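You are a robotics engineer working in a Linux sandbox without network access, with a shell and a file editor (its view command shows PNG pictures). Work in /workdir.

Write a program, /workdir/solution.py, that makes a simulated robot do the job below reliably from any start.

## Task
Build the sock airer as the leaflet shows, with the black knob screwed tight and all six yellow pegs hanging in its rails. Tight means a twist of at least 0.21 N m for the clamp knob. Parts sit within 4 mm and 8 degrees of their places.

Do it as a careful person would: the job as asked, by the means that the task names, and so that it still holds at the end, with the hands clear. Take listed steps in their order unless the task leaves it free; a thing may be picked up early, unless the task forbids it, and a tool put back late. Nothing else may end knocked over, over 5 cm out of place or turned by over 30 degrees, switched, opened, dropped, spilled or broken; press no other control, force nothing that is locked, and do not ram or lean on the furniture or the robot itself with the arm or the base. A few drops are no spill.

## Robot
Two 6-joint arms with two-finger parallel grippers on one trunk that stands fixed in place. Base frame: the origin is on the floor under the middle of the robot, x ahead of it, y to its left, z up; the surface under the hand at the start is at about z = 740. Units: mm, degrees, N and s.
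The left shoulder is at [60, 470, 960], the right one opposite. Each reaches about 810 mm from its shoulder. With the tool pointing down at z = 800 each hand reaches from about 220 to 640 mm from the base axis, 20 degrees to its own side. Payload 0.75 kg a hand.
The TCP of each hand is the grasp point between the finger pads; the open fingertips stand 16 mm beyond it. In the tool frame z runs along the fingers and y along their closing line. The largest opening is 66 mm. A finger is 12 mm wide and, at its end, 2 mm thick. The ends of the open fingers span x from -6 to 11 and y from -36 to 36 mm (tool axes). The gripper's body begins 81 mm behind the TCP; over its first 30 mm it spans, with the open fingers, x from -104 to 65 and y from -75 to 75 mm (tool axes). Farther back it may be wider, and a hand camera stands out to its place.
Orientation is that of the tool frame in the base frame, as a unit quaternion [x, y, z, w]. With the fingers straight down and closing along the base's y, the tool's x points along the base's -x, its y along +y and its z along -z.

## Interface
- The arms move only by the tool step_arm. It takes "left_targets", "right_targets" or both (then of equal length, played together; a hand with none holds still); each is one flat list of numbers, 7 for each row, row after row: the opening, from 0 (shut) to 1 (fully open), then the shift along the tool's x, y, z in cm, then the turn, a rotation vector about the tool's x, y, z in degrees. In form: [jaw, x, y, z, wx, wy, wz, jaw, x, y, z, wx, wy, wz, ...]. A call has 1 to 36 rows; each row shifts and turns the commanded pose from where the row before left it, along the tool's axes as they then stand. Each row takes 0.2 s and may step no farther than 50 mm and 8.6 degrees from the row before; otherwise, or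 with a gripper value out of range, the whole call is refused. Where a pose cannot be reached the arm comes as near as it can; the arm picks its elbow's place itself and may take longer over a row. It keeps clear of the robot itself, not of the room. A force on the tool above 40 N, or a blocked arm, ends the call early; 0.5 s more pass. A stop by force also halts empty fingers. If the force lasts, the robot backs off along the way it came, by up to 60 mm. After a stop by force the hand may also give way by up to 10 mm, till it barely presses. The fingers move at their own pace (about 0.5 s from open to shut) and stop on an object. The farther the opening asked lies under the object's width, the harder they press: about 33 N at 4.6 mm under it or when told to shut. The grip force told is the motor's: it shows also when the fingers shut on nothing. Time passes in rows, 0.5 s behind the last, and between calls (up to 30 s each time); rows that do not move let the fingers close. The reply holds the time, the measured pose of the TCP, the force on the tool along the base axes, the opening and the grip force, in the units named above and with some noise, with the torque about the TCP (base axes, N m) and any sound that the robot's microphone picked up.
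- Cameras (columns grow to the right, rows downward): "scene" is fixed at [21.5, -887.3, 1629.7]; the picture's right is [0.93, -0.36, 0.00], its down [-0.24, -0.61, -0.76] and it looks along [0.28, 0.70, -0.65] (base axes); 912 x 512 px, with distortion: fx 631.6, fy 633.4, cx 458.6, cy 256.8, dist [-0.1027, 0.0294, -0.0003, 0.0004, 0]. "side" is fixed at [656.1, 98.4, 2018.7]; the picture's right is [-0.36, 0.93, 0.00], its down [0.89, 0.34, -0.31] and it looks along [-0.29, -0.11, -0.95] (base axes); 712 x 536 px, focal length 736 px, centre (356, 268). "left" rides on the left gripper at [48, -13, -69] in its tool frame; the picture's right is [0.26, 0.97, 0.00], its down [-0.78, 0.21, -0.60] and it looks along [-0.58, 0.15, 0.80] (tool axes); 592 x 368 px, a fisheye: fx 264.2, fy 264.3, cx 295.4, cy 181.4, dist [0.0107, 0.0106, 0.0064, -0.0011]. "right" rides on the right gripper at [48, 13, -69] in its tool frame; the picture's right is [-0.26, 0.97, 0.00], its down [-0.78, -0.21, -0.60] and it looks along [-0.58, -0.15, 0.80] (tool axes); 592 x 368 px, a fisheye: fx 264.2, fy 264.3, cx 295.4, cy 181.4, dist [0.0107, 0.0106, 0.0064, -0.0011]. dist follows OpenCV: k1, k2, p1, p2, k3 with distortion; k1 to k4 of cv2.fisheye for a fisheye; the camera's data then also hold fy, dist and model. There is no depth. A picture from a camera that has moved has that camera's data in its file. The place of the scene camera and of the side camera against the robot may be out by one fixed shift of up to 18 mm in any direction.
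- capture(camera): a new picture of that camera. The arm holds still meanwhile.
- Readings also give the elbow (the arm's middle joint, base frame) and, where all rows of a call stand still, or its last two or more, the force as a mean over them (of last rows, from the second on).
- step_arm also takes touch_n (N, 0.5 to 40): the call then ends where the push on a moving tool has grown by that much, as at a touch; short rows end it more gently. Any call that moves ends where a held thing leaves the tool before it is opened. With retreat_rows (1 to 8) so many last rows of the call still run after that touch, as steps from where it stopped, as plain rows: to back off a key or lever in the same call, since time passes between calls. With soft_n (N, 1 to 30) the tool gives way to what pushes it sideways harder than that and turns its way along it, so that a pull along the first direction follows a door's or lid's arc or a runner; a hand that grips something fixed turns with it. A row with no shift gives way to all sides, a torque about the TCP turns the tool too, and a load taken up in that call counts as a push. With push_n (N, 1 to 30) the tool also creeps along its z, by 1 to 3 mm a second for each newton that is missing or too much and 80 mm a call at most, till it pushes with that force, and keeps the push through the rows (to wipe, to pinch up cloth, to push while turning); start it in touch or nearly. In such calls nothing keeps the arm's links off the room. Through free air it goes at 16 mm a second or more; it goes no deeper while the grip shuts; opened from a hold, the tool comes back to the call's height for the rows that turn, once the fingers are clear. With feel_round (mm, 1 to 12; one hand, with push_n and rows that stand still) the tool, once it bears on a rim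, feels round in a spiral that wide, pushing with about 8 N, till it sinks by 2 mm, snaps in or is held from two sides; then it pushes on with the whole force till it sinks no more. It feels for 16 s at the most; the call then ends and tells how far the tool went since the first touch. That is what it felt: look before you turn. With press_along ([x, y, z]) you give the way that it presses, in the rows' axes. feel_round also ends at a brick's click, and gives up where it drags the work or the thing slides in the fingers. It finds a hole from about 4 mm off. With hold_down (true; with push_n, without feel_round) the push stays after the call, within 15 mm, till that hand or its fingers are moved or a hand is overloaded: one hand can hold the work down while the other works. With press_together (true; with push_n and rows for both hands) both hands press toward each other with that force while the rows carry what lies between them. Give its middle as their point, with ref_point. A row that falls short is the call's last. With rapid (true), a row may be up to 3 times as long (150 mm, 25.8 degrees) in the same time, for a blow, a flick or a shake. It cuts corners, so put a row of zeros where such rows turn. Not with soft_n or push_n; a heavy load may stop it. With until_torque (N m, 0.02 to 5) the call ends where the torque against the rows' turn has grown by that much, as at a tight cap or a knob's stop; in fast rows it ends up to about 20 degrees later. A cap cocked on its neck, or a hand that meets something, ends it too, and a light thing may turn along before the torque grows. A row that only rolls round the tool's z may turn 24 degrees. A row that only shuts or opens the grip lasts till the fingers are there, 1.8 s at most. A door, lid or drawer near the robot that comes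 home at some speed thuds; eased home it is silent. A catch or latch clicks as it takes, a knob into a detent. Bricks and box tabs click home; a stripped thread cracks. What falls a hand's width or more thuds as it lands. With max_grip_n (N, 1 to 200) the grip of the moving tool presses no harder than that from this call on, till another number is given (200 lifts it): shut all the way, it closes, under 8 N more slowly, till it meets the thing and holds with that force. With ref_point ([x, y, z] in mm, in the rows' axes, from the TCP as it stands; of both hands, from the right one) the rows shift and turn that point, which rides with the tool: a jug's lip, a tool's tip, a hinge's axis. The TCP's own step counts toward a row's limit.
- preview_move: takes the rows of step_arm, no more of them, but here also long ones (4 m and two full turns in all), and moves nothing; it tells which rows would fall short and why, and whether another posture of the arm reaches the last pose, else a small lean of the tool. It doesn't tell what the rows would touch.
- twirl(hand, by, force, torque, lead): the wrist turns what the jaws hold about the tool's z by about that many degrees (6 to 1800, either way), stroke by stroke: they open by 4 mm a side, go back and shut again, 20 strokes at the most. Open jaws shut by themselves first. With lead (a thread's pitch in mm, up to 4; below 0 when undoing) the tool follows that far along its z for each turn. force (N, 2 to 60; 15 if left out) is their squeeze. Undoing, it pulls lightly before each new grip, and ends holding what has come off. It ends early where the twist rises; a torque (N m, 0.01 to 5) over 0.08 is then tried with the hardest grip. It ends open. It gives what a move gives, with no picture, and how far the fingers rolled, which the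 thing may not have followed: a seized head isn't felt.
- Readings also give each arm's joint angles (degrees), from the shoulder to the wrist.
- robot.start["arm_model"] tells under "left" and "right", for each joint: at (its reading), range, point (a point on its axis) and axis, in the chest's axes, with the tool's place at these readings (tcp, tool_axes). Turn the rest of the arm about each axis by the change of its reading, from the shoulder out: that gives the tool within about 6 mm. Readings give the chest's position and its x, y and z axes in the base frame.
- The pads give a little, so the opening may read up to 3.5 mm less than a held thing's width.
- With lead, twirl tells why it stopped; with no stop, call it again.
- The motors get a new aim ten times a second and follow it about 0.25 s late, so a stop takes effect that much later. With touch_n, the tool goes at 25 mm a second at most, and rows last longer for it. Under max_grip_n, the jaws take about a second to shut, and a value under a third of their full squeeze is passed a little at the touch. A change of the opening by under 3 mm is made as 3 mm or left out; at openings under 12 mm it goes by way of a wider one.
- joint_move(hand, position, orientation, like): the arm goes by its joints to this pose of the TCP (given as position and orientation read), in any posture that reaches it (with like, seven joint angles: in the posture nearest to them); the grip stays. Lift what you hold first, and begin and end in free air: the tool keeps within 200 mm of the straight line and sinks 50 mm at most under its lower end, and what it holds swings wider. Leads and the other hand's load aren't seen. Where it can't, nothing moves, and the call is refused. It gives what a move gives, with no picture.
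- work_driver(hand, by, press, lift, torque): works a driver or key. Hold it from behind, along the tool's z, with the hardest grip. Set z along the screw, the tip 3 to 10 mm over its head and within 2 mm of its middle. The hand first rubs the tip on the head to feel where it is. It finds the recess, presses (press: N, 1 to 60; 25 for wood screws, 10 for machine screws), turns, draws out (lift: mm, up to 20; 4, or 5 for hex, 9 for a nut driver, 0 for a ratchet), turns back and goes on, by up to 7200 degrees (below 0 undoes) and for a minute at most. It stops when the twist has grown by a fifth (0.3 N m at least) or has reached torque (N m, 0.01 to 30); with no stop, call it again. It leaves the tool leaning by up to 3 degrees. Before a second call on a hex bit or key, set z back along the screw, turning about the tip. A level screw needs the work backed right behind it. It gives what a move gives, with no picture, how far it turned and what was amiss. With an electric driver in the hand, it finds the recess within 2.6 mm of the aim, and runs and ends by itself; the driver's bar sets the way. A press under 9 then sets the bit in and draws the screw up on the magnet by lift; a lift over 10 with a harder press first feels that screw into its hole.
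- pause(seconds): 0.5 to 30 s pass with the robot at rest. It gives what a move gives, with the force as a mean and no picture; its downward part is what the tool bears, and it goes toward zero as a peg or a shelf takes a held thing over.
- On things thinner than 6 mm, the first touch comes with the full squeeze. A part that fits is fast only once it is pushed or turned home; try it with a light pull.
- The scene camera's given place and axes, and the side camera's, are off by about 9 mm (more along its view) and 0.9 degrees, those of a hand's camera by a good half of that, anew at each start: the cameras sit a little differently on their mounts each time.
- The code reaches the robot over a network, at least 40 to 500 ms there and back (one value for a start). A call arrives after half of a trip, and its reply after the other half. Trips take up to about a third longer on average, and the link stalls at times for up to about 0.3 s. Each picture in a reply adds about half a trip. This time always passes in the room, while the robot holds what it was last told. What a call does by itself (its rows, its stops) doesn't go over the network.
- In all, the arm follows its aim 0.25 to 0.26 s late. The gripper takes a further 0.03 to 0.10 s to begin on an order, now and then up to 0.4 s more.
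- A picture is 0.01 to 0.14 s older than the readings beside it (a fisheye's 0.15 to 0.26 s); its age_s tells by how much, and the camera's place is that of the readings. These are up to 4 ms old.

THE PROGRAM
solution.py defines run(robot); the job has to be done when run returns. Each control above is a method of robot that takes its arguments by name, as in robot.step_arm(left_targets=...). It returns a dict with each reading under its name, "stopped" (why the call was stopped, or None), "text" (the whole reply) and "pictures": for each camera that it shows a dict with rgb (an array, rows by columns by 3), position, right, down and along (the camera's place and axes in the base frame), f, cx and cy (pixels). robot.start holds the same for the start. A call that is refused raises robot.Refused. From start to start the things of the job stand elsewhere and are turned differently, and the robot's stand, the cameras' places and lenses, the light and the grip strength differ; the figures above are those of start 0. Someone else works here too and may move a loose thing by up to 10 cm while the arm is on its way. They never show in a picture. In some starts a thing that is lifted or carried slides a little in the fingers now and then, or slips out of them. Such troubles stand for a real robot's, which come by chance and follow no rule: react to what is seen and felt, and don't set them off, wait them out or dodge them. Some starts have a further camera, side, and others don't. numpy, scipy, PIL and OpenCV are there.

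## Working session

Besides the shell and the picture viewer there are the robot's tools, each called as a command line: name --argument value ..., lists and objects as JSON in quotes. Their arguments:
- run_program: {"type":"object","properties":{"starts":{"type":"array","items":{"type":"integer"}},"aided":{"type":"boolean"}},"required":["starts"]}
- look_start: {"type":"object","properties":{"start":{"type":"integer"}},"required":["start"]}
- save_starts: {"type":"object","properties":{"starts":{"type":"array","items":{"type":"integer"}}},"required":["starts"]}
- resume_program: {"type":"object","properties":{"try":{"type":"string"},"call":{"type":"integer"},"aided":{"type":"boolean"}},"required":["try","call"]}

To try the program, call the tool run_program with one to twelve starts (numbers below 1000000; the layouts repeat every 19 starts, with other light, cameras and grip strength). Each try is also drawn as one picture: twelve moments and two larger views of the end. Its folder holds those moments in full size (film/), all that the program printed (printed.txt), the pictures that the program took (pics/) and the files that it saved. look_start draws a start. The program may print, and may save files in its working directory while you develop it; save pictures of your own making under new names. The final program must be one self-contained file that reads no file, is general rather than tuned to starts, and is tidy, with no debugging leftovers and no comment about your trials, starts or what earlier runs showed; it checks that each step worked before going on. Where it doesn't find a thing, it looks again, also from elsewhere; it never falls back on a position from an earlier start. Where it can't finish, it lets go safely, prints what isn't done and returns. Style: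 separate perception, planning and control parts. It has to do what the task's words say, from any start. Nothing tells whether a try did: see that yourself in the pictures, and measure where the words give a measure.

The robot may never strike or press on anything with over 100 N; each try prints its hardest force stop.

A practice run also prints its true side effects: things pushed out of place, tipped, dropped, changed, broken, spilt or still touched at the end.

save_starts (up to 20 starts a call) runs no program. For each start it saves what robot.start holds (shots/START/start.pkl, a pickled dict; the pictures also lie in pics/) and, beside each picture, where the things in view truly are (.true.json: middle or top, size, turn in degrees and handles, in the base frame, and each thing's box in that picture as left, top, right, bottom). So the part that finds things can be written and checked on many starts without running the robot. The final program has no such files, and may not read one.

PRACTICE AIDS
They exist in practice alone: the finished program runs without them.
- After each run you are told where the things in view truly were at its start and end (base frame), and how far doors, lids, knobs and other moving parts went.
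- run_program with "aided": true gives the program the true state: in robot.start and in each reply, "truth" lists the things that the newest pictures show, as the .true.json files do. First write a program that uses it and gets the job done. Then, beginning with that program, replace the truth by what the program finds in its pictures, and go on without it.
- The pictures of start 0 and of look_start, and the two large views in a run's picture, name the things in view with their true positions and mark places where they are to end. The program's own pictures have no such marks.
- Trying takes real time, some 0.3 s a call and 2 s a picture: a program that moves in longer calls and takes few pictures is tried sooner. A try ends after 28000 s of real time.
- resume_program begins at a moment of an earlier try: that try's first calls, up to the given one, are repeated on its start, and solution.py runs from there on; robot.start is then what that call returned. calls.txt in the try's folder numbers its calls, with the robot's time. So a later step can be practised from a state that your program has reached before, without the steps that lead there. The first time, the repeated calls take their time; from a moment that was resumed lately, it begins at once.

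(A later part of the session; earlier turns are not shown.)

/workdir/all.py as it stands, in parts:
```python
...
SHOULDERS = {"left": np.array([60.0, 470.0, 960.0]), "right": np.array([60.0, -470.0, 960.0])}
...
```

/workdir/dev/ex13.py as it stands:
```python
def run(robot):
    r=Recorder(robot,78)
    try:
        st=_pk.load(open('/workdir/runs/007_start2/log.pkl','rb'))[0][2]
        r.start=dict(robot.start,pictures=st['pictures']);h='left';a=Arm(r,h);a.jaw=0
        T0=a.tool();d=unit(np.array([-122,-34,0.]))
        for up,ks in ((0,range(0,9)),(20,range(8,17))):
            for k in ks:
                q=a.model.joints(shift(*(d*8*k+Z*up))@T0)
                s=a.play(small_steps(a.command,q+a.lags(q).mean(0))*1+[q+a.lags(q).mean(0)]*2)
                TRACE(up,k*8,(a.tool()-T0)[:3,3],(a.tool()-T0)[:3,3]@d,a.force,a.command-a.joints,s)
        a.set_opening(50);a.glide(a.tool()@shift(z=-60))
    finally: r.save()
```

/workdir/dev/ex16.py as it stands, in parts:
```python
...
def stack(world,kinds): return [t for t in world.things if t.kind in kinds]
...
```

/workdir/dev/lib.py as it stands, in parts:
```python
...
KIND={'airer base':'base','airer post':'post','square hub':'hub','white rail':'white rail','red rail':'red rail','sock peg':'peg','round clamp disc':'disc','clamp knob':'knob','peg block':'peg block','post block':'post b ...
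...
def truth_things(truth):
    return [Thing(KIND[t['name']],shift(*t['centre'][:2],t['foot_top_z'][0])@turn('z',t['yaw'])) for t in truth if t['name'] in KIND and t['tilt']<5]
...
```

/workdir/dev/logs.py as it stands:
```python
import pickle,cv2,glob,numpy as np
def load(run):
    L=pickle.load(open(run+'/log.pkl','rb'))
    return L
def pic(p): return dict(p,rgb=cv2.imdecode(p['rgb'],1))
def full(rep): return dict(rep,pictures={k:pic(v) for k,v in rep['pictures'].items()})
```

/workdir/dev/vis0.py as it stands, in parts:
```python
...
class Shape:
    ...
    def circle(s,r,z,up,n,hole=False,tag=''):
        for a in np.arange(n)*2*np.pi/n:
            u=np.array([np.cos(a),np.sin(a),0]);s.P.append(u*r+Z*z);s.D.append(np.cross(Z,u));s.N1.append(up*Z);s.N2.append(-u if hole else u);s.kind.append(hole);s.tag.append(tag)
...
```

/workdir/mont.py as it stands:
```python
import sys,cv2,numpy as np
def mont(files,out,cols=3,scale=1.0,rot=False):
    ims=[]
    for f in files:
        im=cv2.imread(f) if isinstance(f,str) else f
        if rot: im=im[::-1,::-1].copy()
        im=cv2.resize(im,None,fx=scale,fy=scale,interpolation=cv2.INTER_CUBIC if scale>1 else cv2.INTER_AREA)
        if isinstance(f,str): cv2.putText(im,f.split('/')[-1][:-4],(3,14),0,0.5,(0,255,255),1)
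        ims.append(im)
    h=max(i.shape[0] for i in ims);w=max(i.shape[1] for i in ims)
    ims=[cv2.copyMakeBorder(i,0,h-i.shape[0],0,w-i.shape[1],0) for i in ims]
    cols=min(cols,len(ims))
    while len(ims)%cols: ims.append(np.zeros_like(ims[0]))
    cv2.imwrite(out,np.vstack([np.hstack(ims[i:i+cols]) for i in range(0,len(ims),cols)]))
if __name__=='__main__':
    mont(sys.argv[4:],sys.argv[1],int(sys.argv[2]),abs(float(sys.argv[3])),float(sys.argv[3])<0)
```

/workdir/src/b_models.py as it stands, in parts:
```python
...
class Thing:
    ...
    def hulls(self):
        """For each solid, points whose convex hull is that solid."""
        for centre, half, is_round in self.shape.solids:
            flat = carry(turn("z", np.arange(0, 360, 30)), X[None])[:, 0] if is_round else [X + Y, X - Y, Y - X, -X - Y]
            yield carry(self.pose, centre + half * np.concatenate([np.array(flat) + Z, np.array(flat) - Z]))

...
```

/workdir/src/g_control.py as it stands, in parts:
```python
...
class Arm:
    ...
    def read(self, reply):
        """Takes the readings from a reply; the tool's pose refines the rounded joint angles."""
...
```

View /workdir/start0/pics/000_side.png

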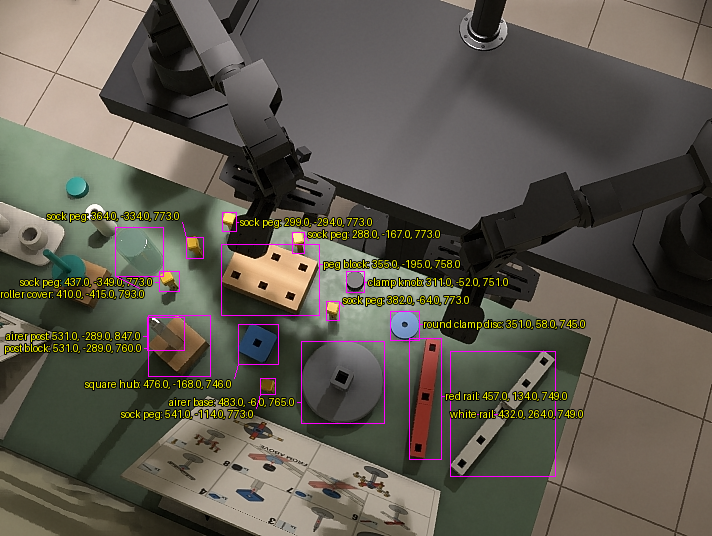

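```bash
cd /workdir; cat runs/022_start2/solution.py | tail -45; cat dev/t6.py; cat dev/t13.py; ls shots/0 shots/0/*; python -c "
import json;d=json.load(open('shots/0/pics/000_scene.true.json' ));print(type(d));print(json.dumps(d)[:1500])"
```

```text
        if rep<reps-1: a.glide(shift(z=20)@a.tool(),learn=False)
    if kind=='knob':
        for k in range(4):
            rep=a.read(a.robot.twirl(hand=a.side,by=1500,force=15,torque=.28,lead=1.25));TRACE('twirl',rep['stopped'],a.joints,a.opening,a.force,miss(a,seat.pose()))
            if rep['stopped']: break
        a.take_over(a.joints+a.lags(a.joints,.5))
    else:
        a.glide(hold_at(a,seat.pose(e-10)),hold_at(a,seat.pose(-2)),pace=4,learn=False);TRACE('down',miss(a,seat.pose()),a.force)
        watch_tower(a,world);TRACE('down seen',miss(a,seat.pose()),a.force)
    p=let_go(a,world,t.grasp);p.pose=seat.pose()
    if kind!='peg': world.tower.append(p)
    watch_tower(a,world,(7,5,4,3,2,1.5,1,1));return p
def tower(arms,world,kinds,reps):
    post=world.tower[1]
    for kind,z in (('hub',150),('white rail',162),('red rail',162),('disc',180),('knob',190)):
        if kind not in kinds: continue
        thing=world.find(kind)
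        goals=post.pose@shift(z=z)@turn('z',[0,90,180,270] if kind not in('disc','knob') else np.arange(0,360,45))
        if kind=='red rail': goals=world.tower[-1].pose@turn('z',[90,270])
        a,t=fetch(arms,world,thing,goals,RISE[kind],grasps_of('knob')[1]==0 if kind=='knob' else True)
        insert(a,world,Seat(post,t.goal),t,1 if kind=='knob' else reps)
        CHECK((arms,world))
def run(robot):
    r=Recorder(robot,294)
    try:
        arms,world=RESTORE('/workdir/runs/021_start2/cp294.pkl');a=arms['left'];knob=world.tower[-1];post=world.tower[1]
        knob.pose=knob.pose@shift(z=7)
        T=lambda z:shift(*(post.pose@shift(z=190+16+z))[:3,3])@turn('z',heading(a.tool()[:3,0]))@turn('x',180)
        a.glide(T(50));a.roll(-140,20);watch_tower(a,world)
        a.approach(T(30),T(9));watch_tower(a,world);a.approach(T(30),T(9));TRACE('at',to_twist(inverse(T(9))@a.tool()))
        a.rising[:]=.5;a.play([a.joints+a.lags(a.joints,.5)])
        for k in range(10):
            a.set_opening(0);w=a.opening;st=a.roll(150,12,until_torque=.15)
            TRACE('stroke',k,st,w,a.joints[5],a.torque,a.force,to_twist(inverse(T(9))@a.tool()))
            if st: break
            a.set_opening(44);a.roll(-150,23)
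            view,_=watch_tower(a,world);s=adjust([view],{knob:freedom(knob,knob.pose,[.3,.3,3,.5,.5,0])},(4,3,2,1.5,1),screens=world.things,view_spreads=STILL)[knob]
            TRACE('knob',s,knob.pose[2,3]-post.pose[2,3]-190)
        CHECK((arms,world))
        a.set_opening(44);a.roll(-60,23);watch_tower(a,world);a.set_opening(0)
        for k in range(14):
            st=a.roll(a.command[5]+(1 if k<8 else 4),1);TRACE('tight',a.command[5],a.joints[5],a.torque)
        watch_tower(a,world);a.set_opening(44);a.glide(T(60));watch_tower(a,world)
        CHECK((arms,world))
    finally: r.save()
exec(open('/workdir/dev/lib.py').read())
from multiprocessing import Pool
def one(run):
    t0=time.time();models,views,truth=survey_views(run)
    calibrate(views);t1=time.time();DEBUG.clear()
    things=find_things(views,KIT+FURNISHINGS,[]);t2=time.time()
    adjust(views,{t:lying_freedom(t,5,5) for t in things},(1.5,1,1),calibrate=True)
    g=Ground(views,things)
    print(run[9:],round(t1-t0),round(t2-t1),round(time.time()-t2),*compare(things,truth),'\n   ',[(k,np.array(v).tolist()) for k,v in DEBUG if k in('leaflet','knob','cover')])
    pickle.dump((models,things,g),open(run+'/world.pkl','wb'))
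    return topview(g,things)
with Pool(2) as p: mont(p.map(one,sorted(glob.glob(sys.argv[1]))),'view/a.png',3,1)
exec(open('/workdir/dev/lib.py').read())
def logged_views(run):
    L=load(run);out={}
    for n,k,r in L:
        if n=='capture': p=pic(r['pictures'][k['camera']])
        if n=='note' and k['tag']=='view':
            m=ArmModel(k['side']);m.errors=k['errors'];out[k['n']]=(View(p,m,k['joints'],k['opening']),[Thing(*t) for t in k['things']],k)
    return out
if __name__=='__main__':
  V=logged_views('runs/012_start2');ims=[]
  for n in (1,2,7):
    v,th,k=V[n];sc=5
    im=cv2.resize((255*(v.image[...,::-1]/255)**.5).astype(np.uint8),None,fx=sc,fy=sc,interpolation=cv2.INTER_CUBIC)
    P=carry(v.tool,finger_outline(v.opening,v.model.mount()[:3,3])[0])
    for p in v.project(P): cv2.circle(im,tuple(np.round((p+.5)*sc-.5).astype(int)),2,(255,0,255),-1)
    for p in v.project(carry(v.tool,np.array([[x,s*v.opening/2,16] for x in(-6,11) for s in(1,-1)]))): cv2.circle(im,tuple(np.round((p+.5)*sc-.5).astype(int)),4,(0,255,255),-1)
    ims.append(im[::-1,::-1][150*sc:290*sc,160*sc:450*sc].copy())
  mont(ims[:2],'view/a.png',1,.9)
shots/0/start.pkl

shots/0:
pics
start.pkl

shots/0/pics:
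000_left.json
000_left.png
000_left.true.json
000_right.json
000_right.png
000_right.true.json
000_scene.json
000_scene.png
000_scene.true.json
000_side.json
000_side.png
000_side.true.json
<class 'dict'>
{"time_s": 0.0, "things": [{"name": "airer base", "centre": [483.0, -6.0, 765.0], "size": [140.0, 140.0, 50.0], "yaw": -94.0, "tilt": 0, "foot_top_z": [740.0, 790.0], "box": [477, 233, 544, 281]}, {"name": "airer post", "centre": [531.0, -289.0, 847.0], "size": [18.0, 18.0, 202.0], "yaw": -109.0, "tilt": 0, "foot_top_z": [746.0, 948.0], "box": [597, 262, 620, 338]}, {"name": "square hub", "centre": [476.0, -168.0, 746.0], "size": [54.0, 54.0, 12.0], "yaw": -4.0, "tilt": 0, "foot_top_z": [740.0, 752.0], "box": [525, 296, 560, 324]}, {"name": "white rail", "centre": [432.0, 264.0, 749.0], "size": [254.0, 25.0, 18.0], "yaw": 161.0, "tilt": 0, "foot_top_z": [740.0, 758.0], "box": [437, 185, 465, 198]}, {"name": "red rail", "centre": [457.0, 134.0, 749.0], "size": [200.0, 25.0, 18.0], "yaw": 12.0, "tilt": 0, "foot_top_z": [740.0, 758.0], "box": [432, 200, 511, 243]}, {"name": "sock peg", "centre": [541.0, -114.0, 773.0], "size": [20.0, 18.0, 66.0], "yaw": -82.0, "tilt": 0, "foot_top_z": [740.0, 806.0], "box": [555, 257, 568, 287]}, {"name": "sock peg", "centre": [288.0, -167.0, 773.0], "size": [20.0, 18.0, 66.0], "yaw": -146.0, "tilt": 0, "foot_top_z": [740.0, 806.0], "box": [444, 310, 458, 342]}, {"name": "sock peg", "centre": [299.0, -294.0, 773.0], "size": [20.0, 18.0, 66.0], "yaw": -83.0, "tilt": 0, "foot_top_z": [740.0, 806.0], "box": [477, 360, 492, 393]}, {"name": "sock peg", "centre": [364.0, -334.0, 773.0], "size": [20.0, 18.0, 66.0], "yaw": 34.0, "tilt": 0, "foot_top_z":
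```

```bash
cd /workdir; cat > dev/layouts.py <<'EOF'
exec(open('/workdir/dev/lib.py').read())
def layout_truth(n):
    T={}
    for f in sorted(glob.glob(f'/workdir/shots/{n}/pics/*.true.json')):
        for t in json.load(open(f))['things']:
            T.setdefault((t['name'],round(t['centre'][0]),round(t['centre'][1])),t)
    return list(T.values())
if __name__=='__main__':
    ims=[]
    for n in range(19):
        tr=layout_truth(n);im=np.full((300,560,3),40,np.uint8)
        px=lambda p:np.round(np.stack([(450-p[...,1])*.55,(750-p[...,0])*.55],-1)).astype(np.int32)
        for s in SHOULDERS.values():
            for r in (450,540): cv2.circle(im,tuple(px(s[:2])),int(r*.55),(70,70,70),1)
        for t in truth_things(tr):
            col={'plain':(200,200,200),'blue':(255,120,0),'red':(0,0,255),'yellow':(0,255,255),'black':(255,0,255),'wood':(60,120,180),'clear':(200,255,200)}[t.shape.colour]
            for h in t.hulls(): cv2.polylines(im,[cv2.convexHull(px(h[:,:2]))],True,col)
        oth=[t['name'] for t in tr if t['name'] not in KIND]
        cv2.putText(im,f'{n} n={len(truth_things(tr))}',(5,15),0,.5,(255,255,255));ims.append(im)
        print(n,len(tr),set(oth),[t['name'] for t in tr if t['tilt']>5])
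    mont(ims+[ims[0]*0],'view/a.png',4,.85)
EOF
python dev/layouts.py
```

```text
0 16 set() []
1 16 set() []
2 16 set() []
3 16 set() []
4 16 {'leaflet'} []
5 16 set() []
6 16 set() []
7 16 set() []
8 16 set() []
9 16 set() []
10 16 set() ['sock peg']
11 16 set() []
12 16 set() []
13 16 set() []
14 16 set() []
15 16 set() []
16 16 set() []
17 16 {'leaflet'} []
18 16 set() []
```

View /workdir/view/a.png

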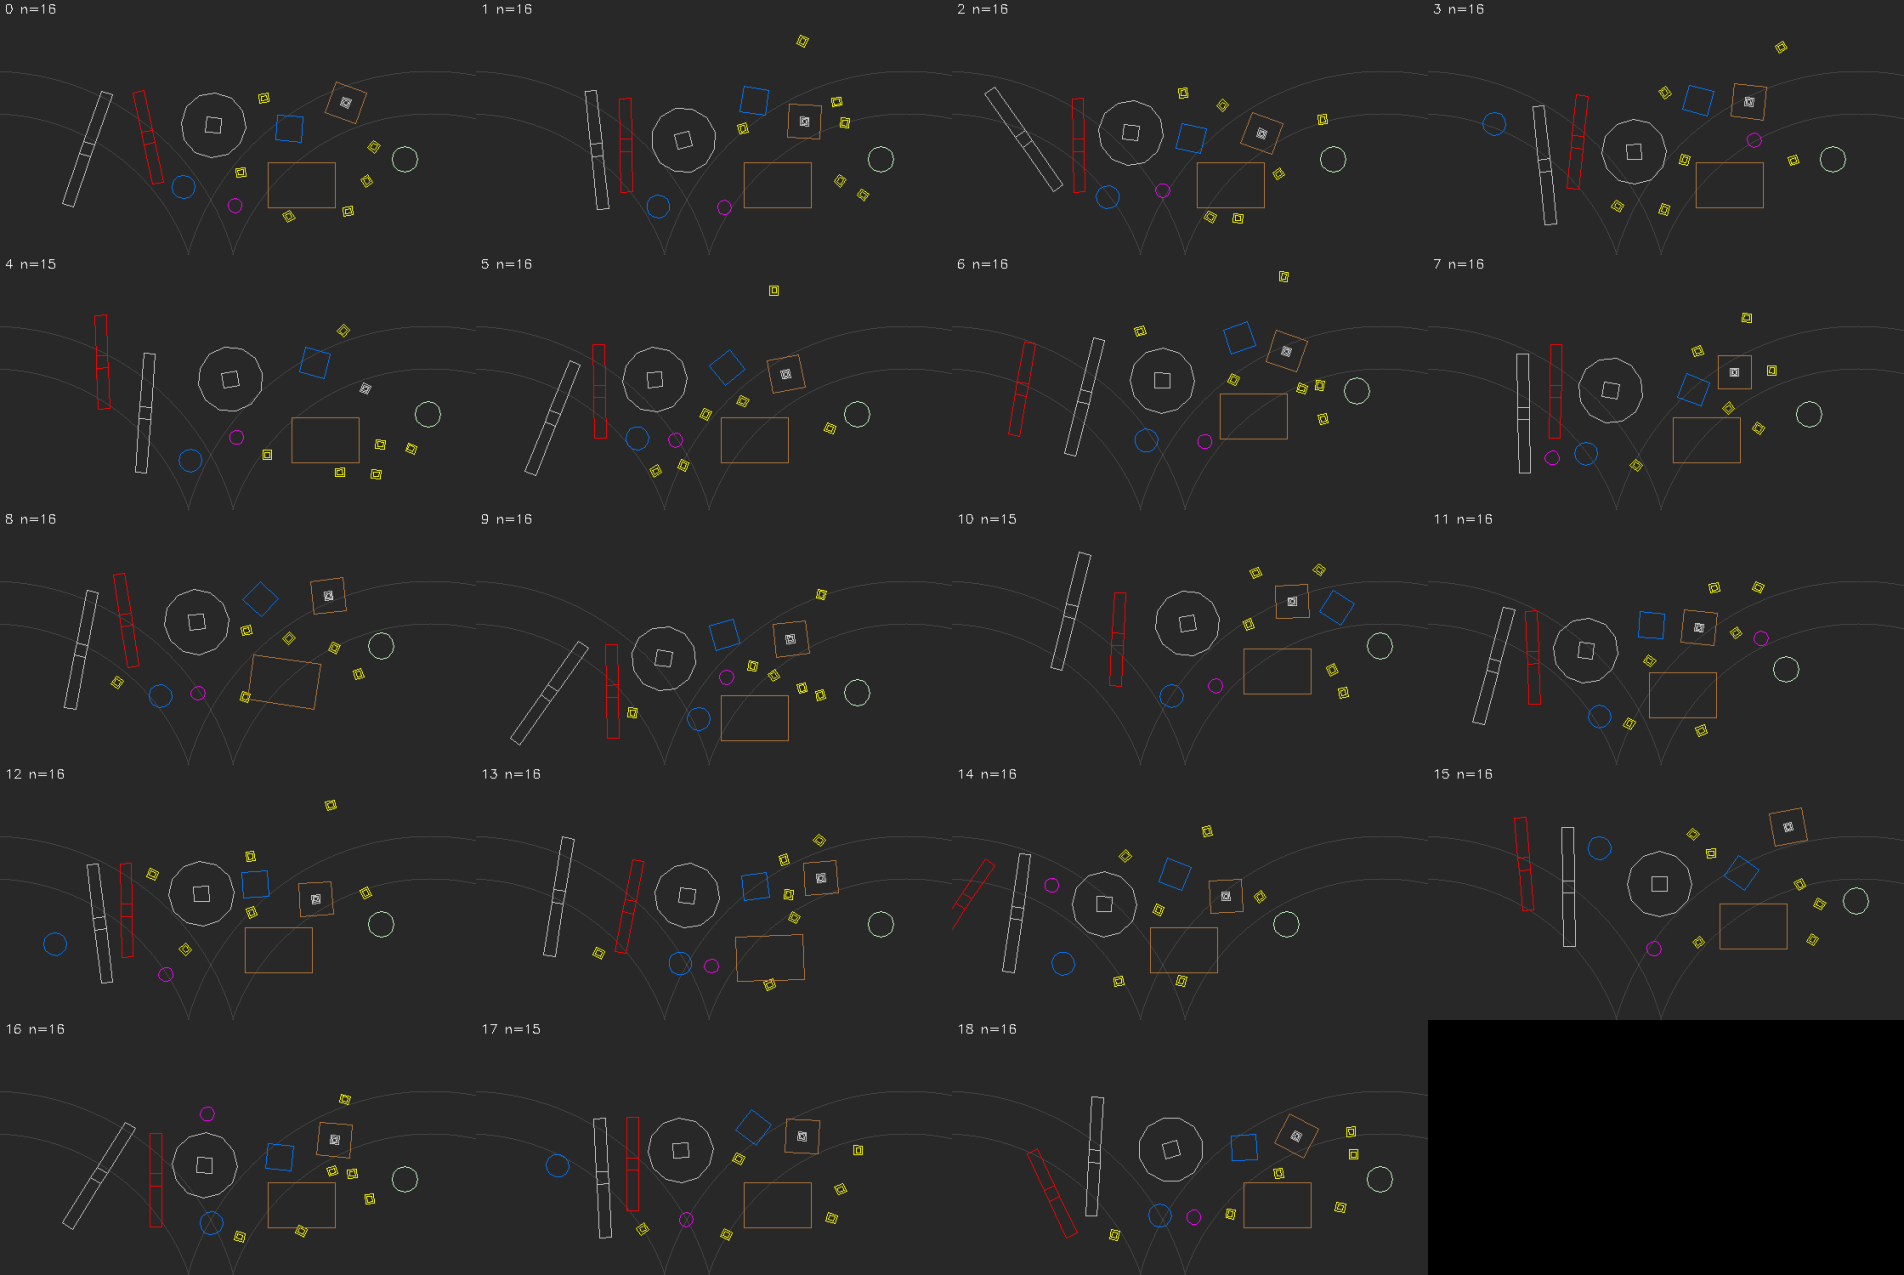

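```bash
cd /workdir; grep -l "base" dev/ex1*.py | tr '\n' ' '; grep -n -B3 -A12 "slide\|'base'" dev/ex12.py | head -80; cat dev/exA.py; grep -n "lifted\|slid\|base" runs/012_start2/trace.txt | head -20
```

```text
dev/ex12.py dev/ex14.py dev/ex15.py dev/ex16.py dev/ex17.py 17-            a.camera_mount=inverse(pose_of(Rotation.from_quat(st[h+'_orientation']).as_matrix(),st[h+'_position']))@camera_pose(st['pictures'][h])
18-        move(arms,world,world.find('disc'),[shift(300,300,740)@turn('z',y) for y in (0,90,180,270)])
19-        move(arms,world,world.find('knob'),[shift(295,370,740)@turn('z',y) for y in (0,90,180,270)])
20:        move(arms,world,world.find('base'),[shift(345,40,740)@turn('z',y+20) for y in (0,90,180,270)])
21-        CHECK((arms,world))
22-    finally: r.save()
def tcp(rep,h): return pose_of(Rotation.from_quat(rep[h+'_orientation']).as_matrix(),rep[h+'_position'])
class A:
    def __init__(s,r,h):
        s.r=r;s.h=h;s.aim=tcp(r.start,h);s.q=solve_joints(SHOULDERS[h],s.aim);s.jaw=1.
        r.joint_move(hand=h,position=s.aim[:3,3].tolist(),orientation=Rotation.from_matrix(s.aim[:3,:3]).as_quat().tolist())
    def rows(s,qs,**kw):
        Ts=link_frames(SHOULDERS[s.h],np.array(qs))[2];tw=to_twist(inverse(np.concatenate([s.aim[None],Ts[:-1]]))@Ts);tw[:,:3]/=10
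        s.rep=s.r.step_arm(**{s.h+'_targets':np.c_[np.full(len(tw),s.jaw),tw].ravel().tolist()},**kw);s.aim=Ts[-1];s.q=np.array(qs[-1],float)
        s.m=solve_joints(SHOULDERS[s.h],tcp(s.rep,s.h))
        s.r.note('aim',h=s.h,q=s.q.copy(),qs=np.array(qs))
        if s.rep['stopped']: print(s.rep['stopped'])
    def go(s,q,hold=1,**kw):
        for n in range(1,80):
            qs=np.linspace(s.q,q,n+1);T=link_frames(SHOULDERS[s.h],qs)[2];d,a=gap(T[:-1],T[1:])
            if d.max()<40 and a.max()<8.3: break
        qs=list(qs[1:])+[qs[-1]]*hold
        for i in range(0,len(qs),36): s.rows(qs[i:i+36],**kw)
7:  44   72.2 lifted None 48.00 [ 1.2 -0.6 -6.5] 
20:  61  112.8 lifted None 29.60 [-1.6  0.8 -6.5] 
26:  70  130.8 transfer base 2.89 left 7.50 
28:  73  137.6 pick look base 0.72 [-0.79  2.11  0.47 -0.02 -0.2  -1.18]  [v007]
34:  79  146.1 lifted None 32.00 [  7.5  -7.1 -19. ] 
```

```bash
cd /workdir; sed -n 26,60p runs/012_start2/trace.txt | cut -c1-170; head -14 dev/ex12.py | cut -c1-220; cat dev/ex14.py | cut -c1-220 | head -30;  head -30 runs/014_start2/trace.txt | cut -c1-170
```

```text
  70  130.8 transfer base 2.89 left 7.50 
  72  137.6 close_in [ 0.1   0.71 -2.51] 0.61 
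  73  137.6 pick look base 0.72 [-0.79  2.11  0.47 -0.02 -0.2  -1.18]  [v007]
  74  139.4 close_in [ 2.78 -0.98  4.04] 0.86 
  75  140.6 close_in [-1.98  3.37 -3.58] 0.97 
  76  141.6 close_in [-1.42  1.42 -2.28] 0.58 
  77  142.8 close_in [-0.82  1.11 -1.22] 0.41 
  78  144.0 gripped 32.00 [-1.07 -1.01 -1.1   0.37 -0.15  0.09] [-14.8  12.5   4.1] 
  79  146.1 lifted None 32.00 [  7.5  -7.1 -19. ] 
  80  148.3 says step_arm ['stops so far: 1, the hardest at 40 N', 'stopped in row 9 (left hand): the force on the tool passed its limit at 40 N (the readings are from af
  81  149.1 says joint_move ['stops so far: 1, the hardest at 40 N'] 
PARK=np.array([5,-25,110,0,90,0.]);MIRROR={'left':np.ones(6),'right':np.array([-1,1,1,-1,1,-1.])}
def move(arms,world,thing,goals):
    t=best_transfer({h:a.model for h,a in arms.items()},thing,goals,world.obstacles(),30)
    TRACE('transfer',thing.kind,t.cost,t.side,angle_between((thing.pose@t.grasp.pose)[:3,2],-Z))
    for h,a in arms.items():
        if h!=t.side and travel(a.joints,PARK*MIRROR[h])>60: travel_to(a,world,PARK*MIRROR[h])
    pick(arms[t.side],world,thing,t.grasp);put_down(arms[t.side],world,t.goal,t.grasp)
def run(robot):
    r=Recorder(robot,35)
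    try:
        models,things,g=RESTORE('/workdir/runs/007_start2/world.pkl');world=World(things,g)
        for t in things: t.shape=SHAPES[t.kind]
        st=_pk.load(open('/workdir/runs/007_start2/log.pkl','rb'))[0][2]
        arms={}
def run(robot):
    r=Recorder(robot,99)
    try:
        models,things,g=RESTORE('/workdir/runs/007_start2/world.pkl');world=World(things,g)
        for t in things: t.shape=SHAPES[t.kind]
        st=_pk.load(open('/workdir/runs/007_start2/log.pkl','rb'))[0][2]
        arms={}
        for h in SIDES:
            r.start=dict(robot.start,pictures=st['pictures']);a=arms[h]=Arm(r,h);a.model=models[h]
            a.camera_mount=inverse(pose_of(Rotation.from_quat(st[h+'_orientation']).as_matrix(),st[h+'_position']))@camera_pose(st['pictures'][h])
        base=world.find('base');base.pose[:2,3]=356,47;world.find('disc').pose[:2,3]=298,302;world.find('knob').pose[:2,3]=293,372
        observe(arms['left'],world,{base:[5,5,.3,.1,.1,3]},(6,4,3,2,1.5,1,1))
        post=world.find('post')
        a,t=fetch(arms,world,post,base.pose@shift(z=POST_SEAT)@symmetries('post'),RISE['post'])
        rel=inverse(base.pose)@t.goal;mouth=lambda:base.pose@rel@shift(z=45)
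        travel_to(a,world,a.model.joints(tools(a,mouth()@shift(z=25))[0]))
        CHECK((arms,world,t))
        for k in range(5):
            a.glide(*tools(a,mouth()@shift(z=18)),learn=False)
            close_in(a,*tools(a,mouth()@shift(z=8)),9)
            observe(a,world,{base:[.3,.3,.3,.1,.1,1]})
            TRACE('before',off(a,mouth()))
            a.glide(*tools(a,mouth()@shift(z=3)),pace=3);TRACE('near',off(a,mouth()))
            a.glide(*tools(a,mouth()@shift(z=-5)),pace=3,learn=False);TRACE('after',off(a,mouth()),a.force)
            observe(a,world,{base:[.3,.3,.3,.1,.1,1]});TRACE('seen',off(a,mouth()))
    finally: r.save()
 102  171.6 observe [ 0.06 -0.15  0.23  0.1  -0.03 -0.01] | base 0.77 [ 0.4  -0.24  0.01  0.01 -0.02 -0.04]  [v001]
 102  171.6 transfer post 3.25 right 15.00 [ -0.    -0.82 146.61] 
 105  184.4 close_in [-0.26  0.71 -1.2 ] 0.17 
 106  184.4 pick look post 0.63 [ 0.61 -1.75 -0.26  0.05  0.12 -0.6 ]  [v002]
 107  186.8 close_in [-2.03 -1.27 -3.14] 0.68 
 108  187.6 close_in [-0.24 -0.27 -1.43] 0.12 
 109  188.5 close_in [0.47 1.69 1.6 ] 0.25 
 110  189.7 gripped 17.20 [ 0.25 -1.75  1.59  0.23  0.1   0.02] [-0.3  1.9  6.5] 
 111  192.2 lifted None 17.20 [ 0.5 -0.8 -6.4] 
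 112  197.5 checkpoint 112 
 114  200.4 close_in [-0.48 -0.6  -1.07] 0.31 
 115  200.4 load 0.64 [-0.13 -0.24 -1.19 -0.05  0.51 -0.9 ]  [v003]
 115  200.4 observe [-0.29 -0.08 -0.86 -0.03 -0.01  0.01] | base 0.69 [ 0.01  0.   -0.04 -0.01  0.   -0.04]  [v004]
 115  200.4 before [-0.53  2.32  9.07  0.64  0.24  1.18] 
 116  202.3 near [0.18 0.09 2.06 0.07 0.02 0.21] 
 117  203.8 after [ 0.19 -0.43 -4.74 -0.18 -0.12 -0.19] [ 0.4 -0.1  1.2] 
 118  203.8 load 0.63 [-0.11 -0.03 -0.21 -0.14 -0.63 -0.73]  [v005]
 118  203.8 observe [-0.73 -0.17 -0.32 -0.   -0.09 -0.01] | base 0.78 [-0.02  0.01 -0.01 -0.    0.   -0.23]  [v006]
 118  203.8 seen [-0.23 -2.73 -4.88 -0.88 -0.01  0.79] 
 120  207.8 close_in [-1.6   0.71 -0.6 ] 0.22 
 121  207.8 load 0.65 [-0.04 -0.02  0.24 -0.1   0.19  0.12]  [v007]
 121  207.8 observe [-1.63 -1.   -1.82  0.1  -0.17 -0.01] | base 0.71 [-0.03  0.04 -0.08 -0.    0.   -0.04]  [v008]
 121  207.8 before [ 0.53 -0.91  8.93  0.13  0.07 -0.28] 
 122  209.8 near [ 1.02  0.21  3.43 -0.03 -0.12 -0.43] 
 123  211.2 after [-0.63 -5.02  1.97 -1.01  0.09 -0.05] [ 4.9  9.  11.3] 
 124  211.2 load 0.59 [-0.01  0.03 -0.45 -0.47  2.13  0.29]  [v009]
 124  211.2 observe [-0.47 -0.06 -0.05 -0.03 -0.06  0.01] | base 0.77 [-0.02  0.   -0.   -0.01  0.   -0.03]  [v010]
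 124  211.2 seen [ 2.09  0.97  0.4   1.19 -0.63 -0.15] 
 126  214.4 close_in [ 0.29 -0.1   0.97] 0.37 
 127  214.4 load 0.64 [-0.02 -0.01  0.16 -0.16  0.59  0.1 ]  [v011]
```

```bash
cd /workdir; tail -12 dev/ex13.py | cut -c1-260; head -24 runs/013_start2/trace.txt | cut -c1-170; cat dev/logs.py; sed -n 1,40p runs/023_start2/trace.txt | cut -c1-150
```

```text
    r=Recorder(robot,78)
    try:
        st=_pk.load(open('/workdir/runs/007_start2/log.pkl','rb'))[0][2]
        r.start=dict(robot.start,pictures=st['pictures']);h='left';a=Arm(r,h);a.jaw=0
        T0=a.tool();d=unit(np.array([-122,-34,0.]))
        for up,ks in ((0,range(0,9)),(20,range(8,17))):
            for k in ks:
                q=a.model.joints(shift(*(d*8*k+Z*up))@T0)
                s=a.play(small_steps(a.command,q+a.lags(q).mean(0))*1+[q+a.lags(q).mean(0)]*2)
                TRACE(up,k*8,(a.tool()-T0)[:3,3],(a.tool()-T0)[:3,3]@d,a.force,a.command-a.joints,s)
        a.set_opening(50);a.glide(a.tool()@shift(z=-60))
    finally: r.save()
  80  146.1 0 0 [-0.1  0.   0.2] 0.10 [-2.1  2.2 -1.7] [ 0.01 -1.69 -0.23 -0.01 -0.13  0.13] None 
  81  147.2 0 8 [-0.5  0.4  0.2] 0.37 [ 18.1 -13.5  -0.4] [-0.57 -2.11  0.61 -0.41 -0.11  0.06] None 
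  82  148.4 0 16 [-5.   2.  -0.2] 4.28 [ 18.  -10.8  -2.2] [-1.08 -2.03  0.39 -0.41  0.04  0.37] None 
  83  149.7 0 24 [-10.5   2.8  -0.9] 9.36 [17.8 -8.9 -1.6] [-1.35 -2.04  0.3  -0.78 -0.    0.51] None 
  84  150.8 0 32 [-15.    2.6  -1. ] 13.75 [18.5 -6.4 -1.6] [-1.66 -2.12  0.44 -1.05  0.02  0.57] None 
  85  152.0 0 40 [-22.6   1.5  -1.8] 21.37 [17.  -6.6 -0.7] [-1.73 -2.16  0.39 -1.15 -0.14  0.67] None 
  86  153.2 0 48 [-30.5  -0.7  -2.8] 29.57 [15.7 -5.9  0.2] [-1.66 -2.29  0.47 -1.35 -0.26  0.84] None 
  87  154.4 0 56 [-39.6  -4.2  -3.6] 39.27 [11.2 -1.5 -1.6] [-1.53 -2.33  0.4  -1.17 -0.15  0.79] None 
  88  155.6 0 64 [-46.   -5.6  -4. ] 45.81 [15.7 -6.1 -2. ] [-1.67 -2.43  0.53 -1.26 -0.27  0.82] None 
  89  156.8 20 64 [-58.7  -7.9  -2.9] 58.67 [ 11.8 -10.2 -12. ] [-0.81 -4.13 -0.08 -0.21  0.31  0.38] None 
  90  158.0 20 72 [-66.5  -8.8  -2.4] 66.42 [ 12.9 -11.  -12. ] [-0.91 -4.17  0.13 -0.11 -0.32  0.1 ] None 
  91  159.2 20 80 [-74.4 -11.5  -2. ] 74.76 [ 13.5 -12.5 -11.5] [-0.83 -4.12  0.11 -0.18 -0.27  0.22] None 
  92  160.4 20 88 [-82.5 -13.4  -1.6] 83.07 [ 12.2  -9.7 -12.5] [-0.79 -4.03  0.02 -0.22 -0.35  0.28] None 
  93  161.6 20 96 [-89.5 -15.4  -1.7] 90.35 [ 12.3 -11.1 -11.4] [-0.86 -3.98 -0.11 -0.21 -0.1   0.21] None 
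  94  162.8 20 104 [-98.3 -17.9  -1.4] 99.50 [ 10.9 -11.  -11.5] [-0.68 -3.88 -0.25 -0.37 -0.09  0.48] None 
  95  164.0 20 112 [-104.8  -19.8   -1.3] 106.27 [ 10.4 -11.1 -10.3] [-0.82 -3.94 -0.11 -0.32 -0.15  0.32] None 
  96  165.2 20 120 [-113.5  -22.6   -1. ] 115.40 [  9.9 -10.1 -12.4] [-0.66 -3.85 -0.24 -0.4  -0.05  0.31] None 
  97  166.4 20 128 [-120.9  -25.1   -0.8] 123.20 [ 11.2 -11.3 -10.7] [-0.67 -3.9  -0.11 -0.36 -0.13  0.39] None 
import pickle,cv2,glob,numpy as np
def load(run):
    L=pickle.load(open(run+'/log.pkl','rb'))
    return L
def pic(p): return dict(p,rgb=cv2.imdecode(p['rgb'],1))
def full(rep): return dict(rep,pictures={k:pic(v) for k,v in rep['pictures'].items()})
 356  698.5 options 14 [(np.float64(13.2), -62.2), (np.float64(7.8), 62.2), (np.float64(5.7), 112.3), (np.float64(17.1), 85.2), (np.float64(9.9), 62.2
 356  698.5 hole 112.30 
 356  698.5 transfer peg 2.54 right 7.50 [ 2.33  0.   69.4 ] 
 359  714.0 close_in [ 0.04  1.41 -2.76] 0.40 
 360  714.0 pick look peg 0.59 [ 0.04 -2.26  0.04 -0.02 -0.06 -3.09]  [v001]
 361  716.0 close_in [ 1.03 -0.59 -1.39] 0.26 
 362  717.2 close_in [-0.3  -0.28 -0.52] 0.48 
 363  718.4 gripped 17.20 [-0.13 -0.4  -0.5   0.05  0.16 -0.45] [3.9 0.9 7.7] 
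 364  720.8 lifted None 17.20 [-1.4 -1.7 -6.1] 
 364  720.8 offset 0 [ 54.91  20.94  69.54   2.72  82.44 -22.52] 
 366  726.7 load 0.73 [ 0.13 -0.44 -0.85  0.94 -0.13  0.23]  [v002]
 366  726.7 watch [ 0.35 -0.04  0.83] lean [-0.15  0.2 ] | base 0.69 86.2 | post 0.00 171.1 | hub 0.00 168.3 | white rail 0.73 -100.1 | red rail 0.69 
 367  731.8 approached [-0.8   0.99 -0.23 -0.04  0.11  0.48] 
 368  731.8 load 0.74 [-0.35  0.19  0.79  0.43  0.01 -0.07]  [v004]
 368  731.8 watch [-0.47  0.05  0.19] lean [-0.3  -0.16] | base 0.57 86.2 | post 0.00 171.2 | hub 0.00 168.3 | white rail 0.63 -100.2 | red rail 0.78 
 368  731.8 hover [ 1.34  0.74  0.66 -0.37  0.48  0.5 ] 
 369  734.1 approached [-0.26  0.53 -0.26 -0.01  0.18  0.08] 
 370  734.1 load 0.74 [-0.03  0.09  0.    0.03  0.19 -0.15]  [v006]
 370  734.1 watch [0.13 0.23 0.27] lean [-0.34 -0.24] | base 0.60 86.2 | post 0.00 171.2 | hub 0.00 168.3 | white rail 0.62 -100.2 | red rail 0.73 170
 370  734.1 hover [-0.82  0.59 -0.19 -0.03  0.51  0.29] 
 371  735.8 sunk [-0.63 -0.18  2.43  4.82  5.22  0.25] [10.2 13.   4.7] 
 371  735.8 corner [ 1. -1.  0.] [-2.83  2.02 -0.57  4.82  5.22  0.25] 
 372  737.0 slid 1.50 [ 0.47 -0.69 -4.72  4.58  4.76  0.14] [-6.1 -7.8 -3. ] 
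 373  738.0 slid 3 [ 3.52 -2.69 -4.96  4.17  4.11  0.06] [-2.  -3.5  0.7] 
 374  738.8 slid 4.50 [ 3.54 -3.49 -5.65  4.2   4.13 -0.04] [ -8.2 -10.   -3.5] 
 375  738.8 load 0.69 [-0.17 -0.21 -0.04  0.03 -0.89 -0.23]  [v008]
 375  738.8 watch [ 0.5  -0.38 -0.7 ] lean [0.11 0.16] | base 0.63 86.2 | post 0.00 172.1 | hub 0.00 169.2 | white rail 0.62 -99.1 | red rail 0.66 171
 375  738.8 seen [ 2.9  -1.45 -5.68  3.69  2.67 -1.04] 
 375  738.8 RESULT peg 0 
 377  744.4 approached [-0.02 -0.15  1.19  0.28  0.02 -0.13] 
 378  744.4 load 0.72 [ 0.21  0.12 -0.08 -0.13  0.83  0.08]  [v010]
 378  744.4 watch [-0.87 -0.01  0.4 ] lean [-0.02  0.04] | base 0.75 86.1 | post 0.00 172.3 | hub 0.00 169.4 | white rail 0.69 -98.9 | red rail 0.72 1
 378  744.4 hover [ 0.9   0.73  0.72  0.65  0.92 -0.3 ] 
 379  746.1 sunk [ 0.63  0.3  -0.15 -4.45  5.82 -0.3 ] [ 7.5 13.6  4.2] 
 379  746.1 corner [1. 1. 0.] [-1.57 -1.9  -3.15 -4.45  5.82 -0.3 ] 
 380  747.3 slid 1.50 [ 3.47 -1.45 -5.86 -4.73  5.21 -0.02] [-1.7 -4.3  0.8] 
 381  747.3 load 0.74 [-0.01  0.03 -0.02 -0.21  0.02  0.05]  [v012]
 381  747.3 watch [-0.69 -1.15 -1.38] lean [0.12 0.49] | base 0.76 86.1 | post 0.00 172.3 | hub 0.00 169.4 | white rail 0.63 -98.9 | red rail 0.63 171
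 381  747.3 seen [ 2.06 -2.12 -4.92 -4.71  4.63 -0.19] 
 381  747.3 RESULT peg 0 
```

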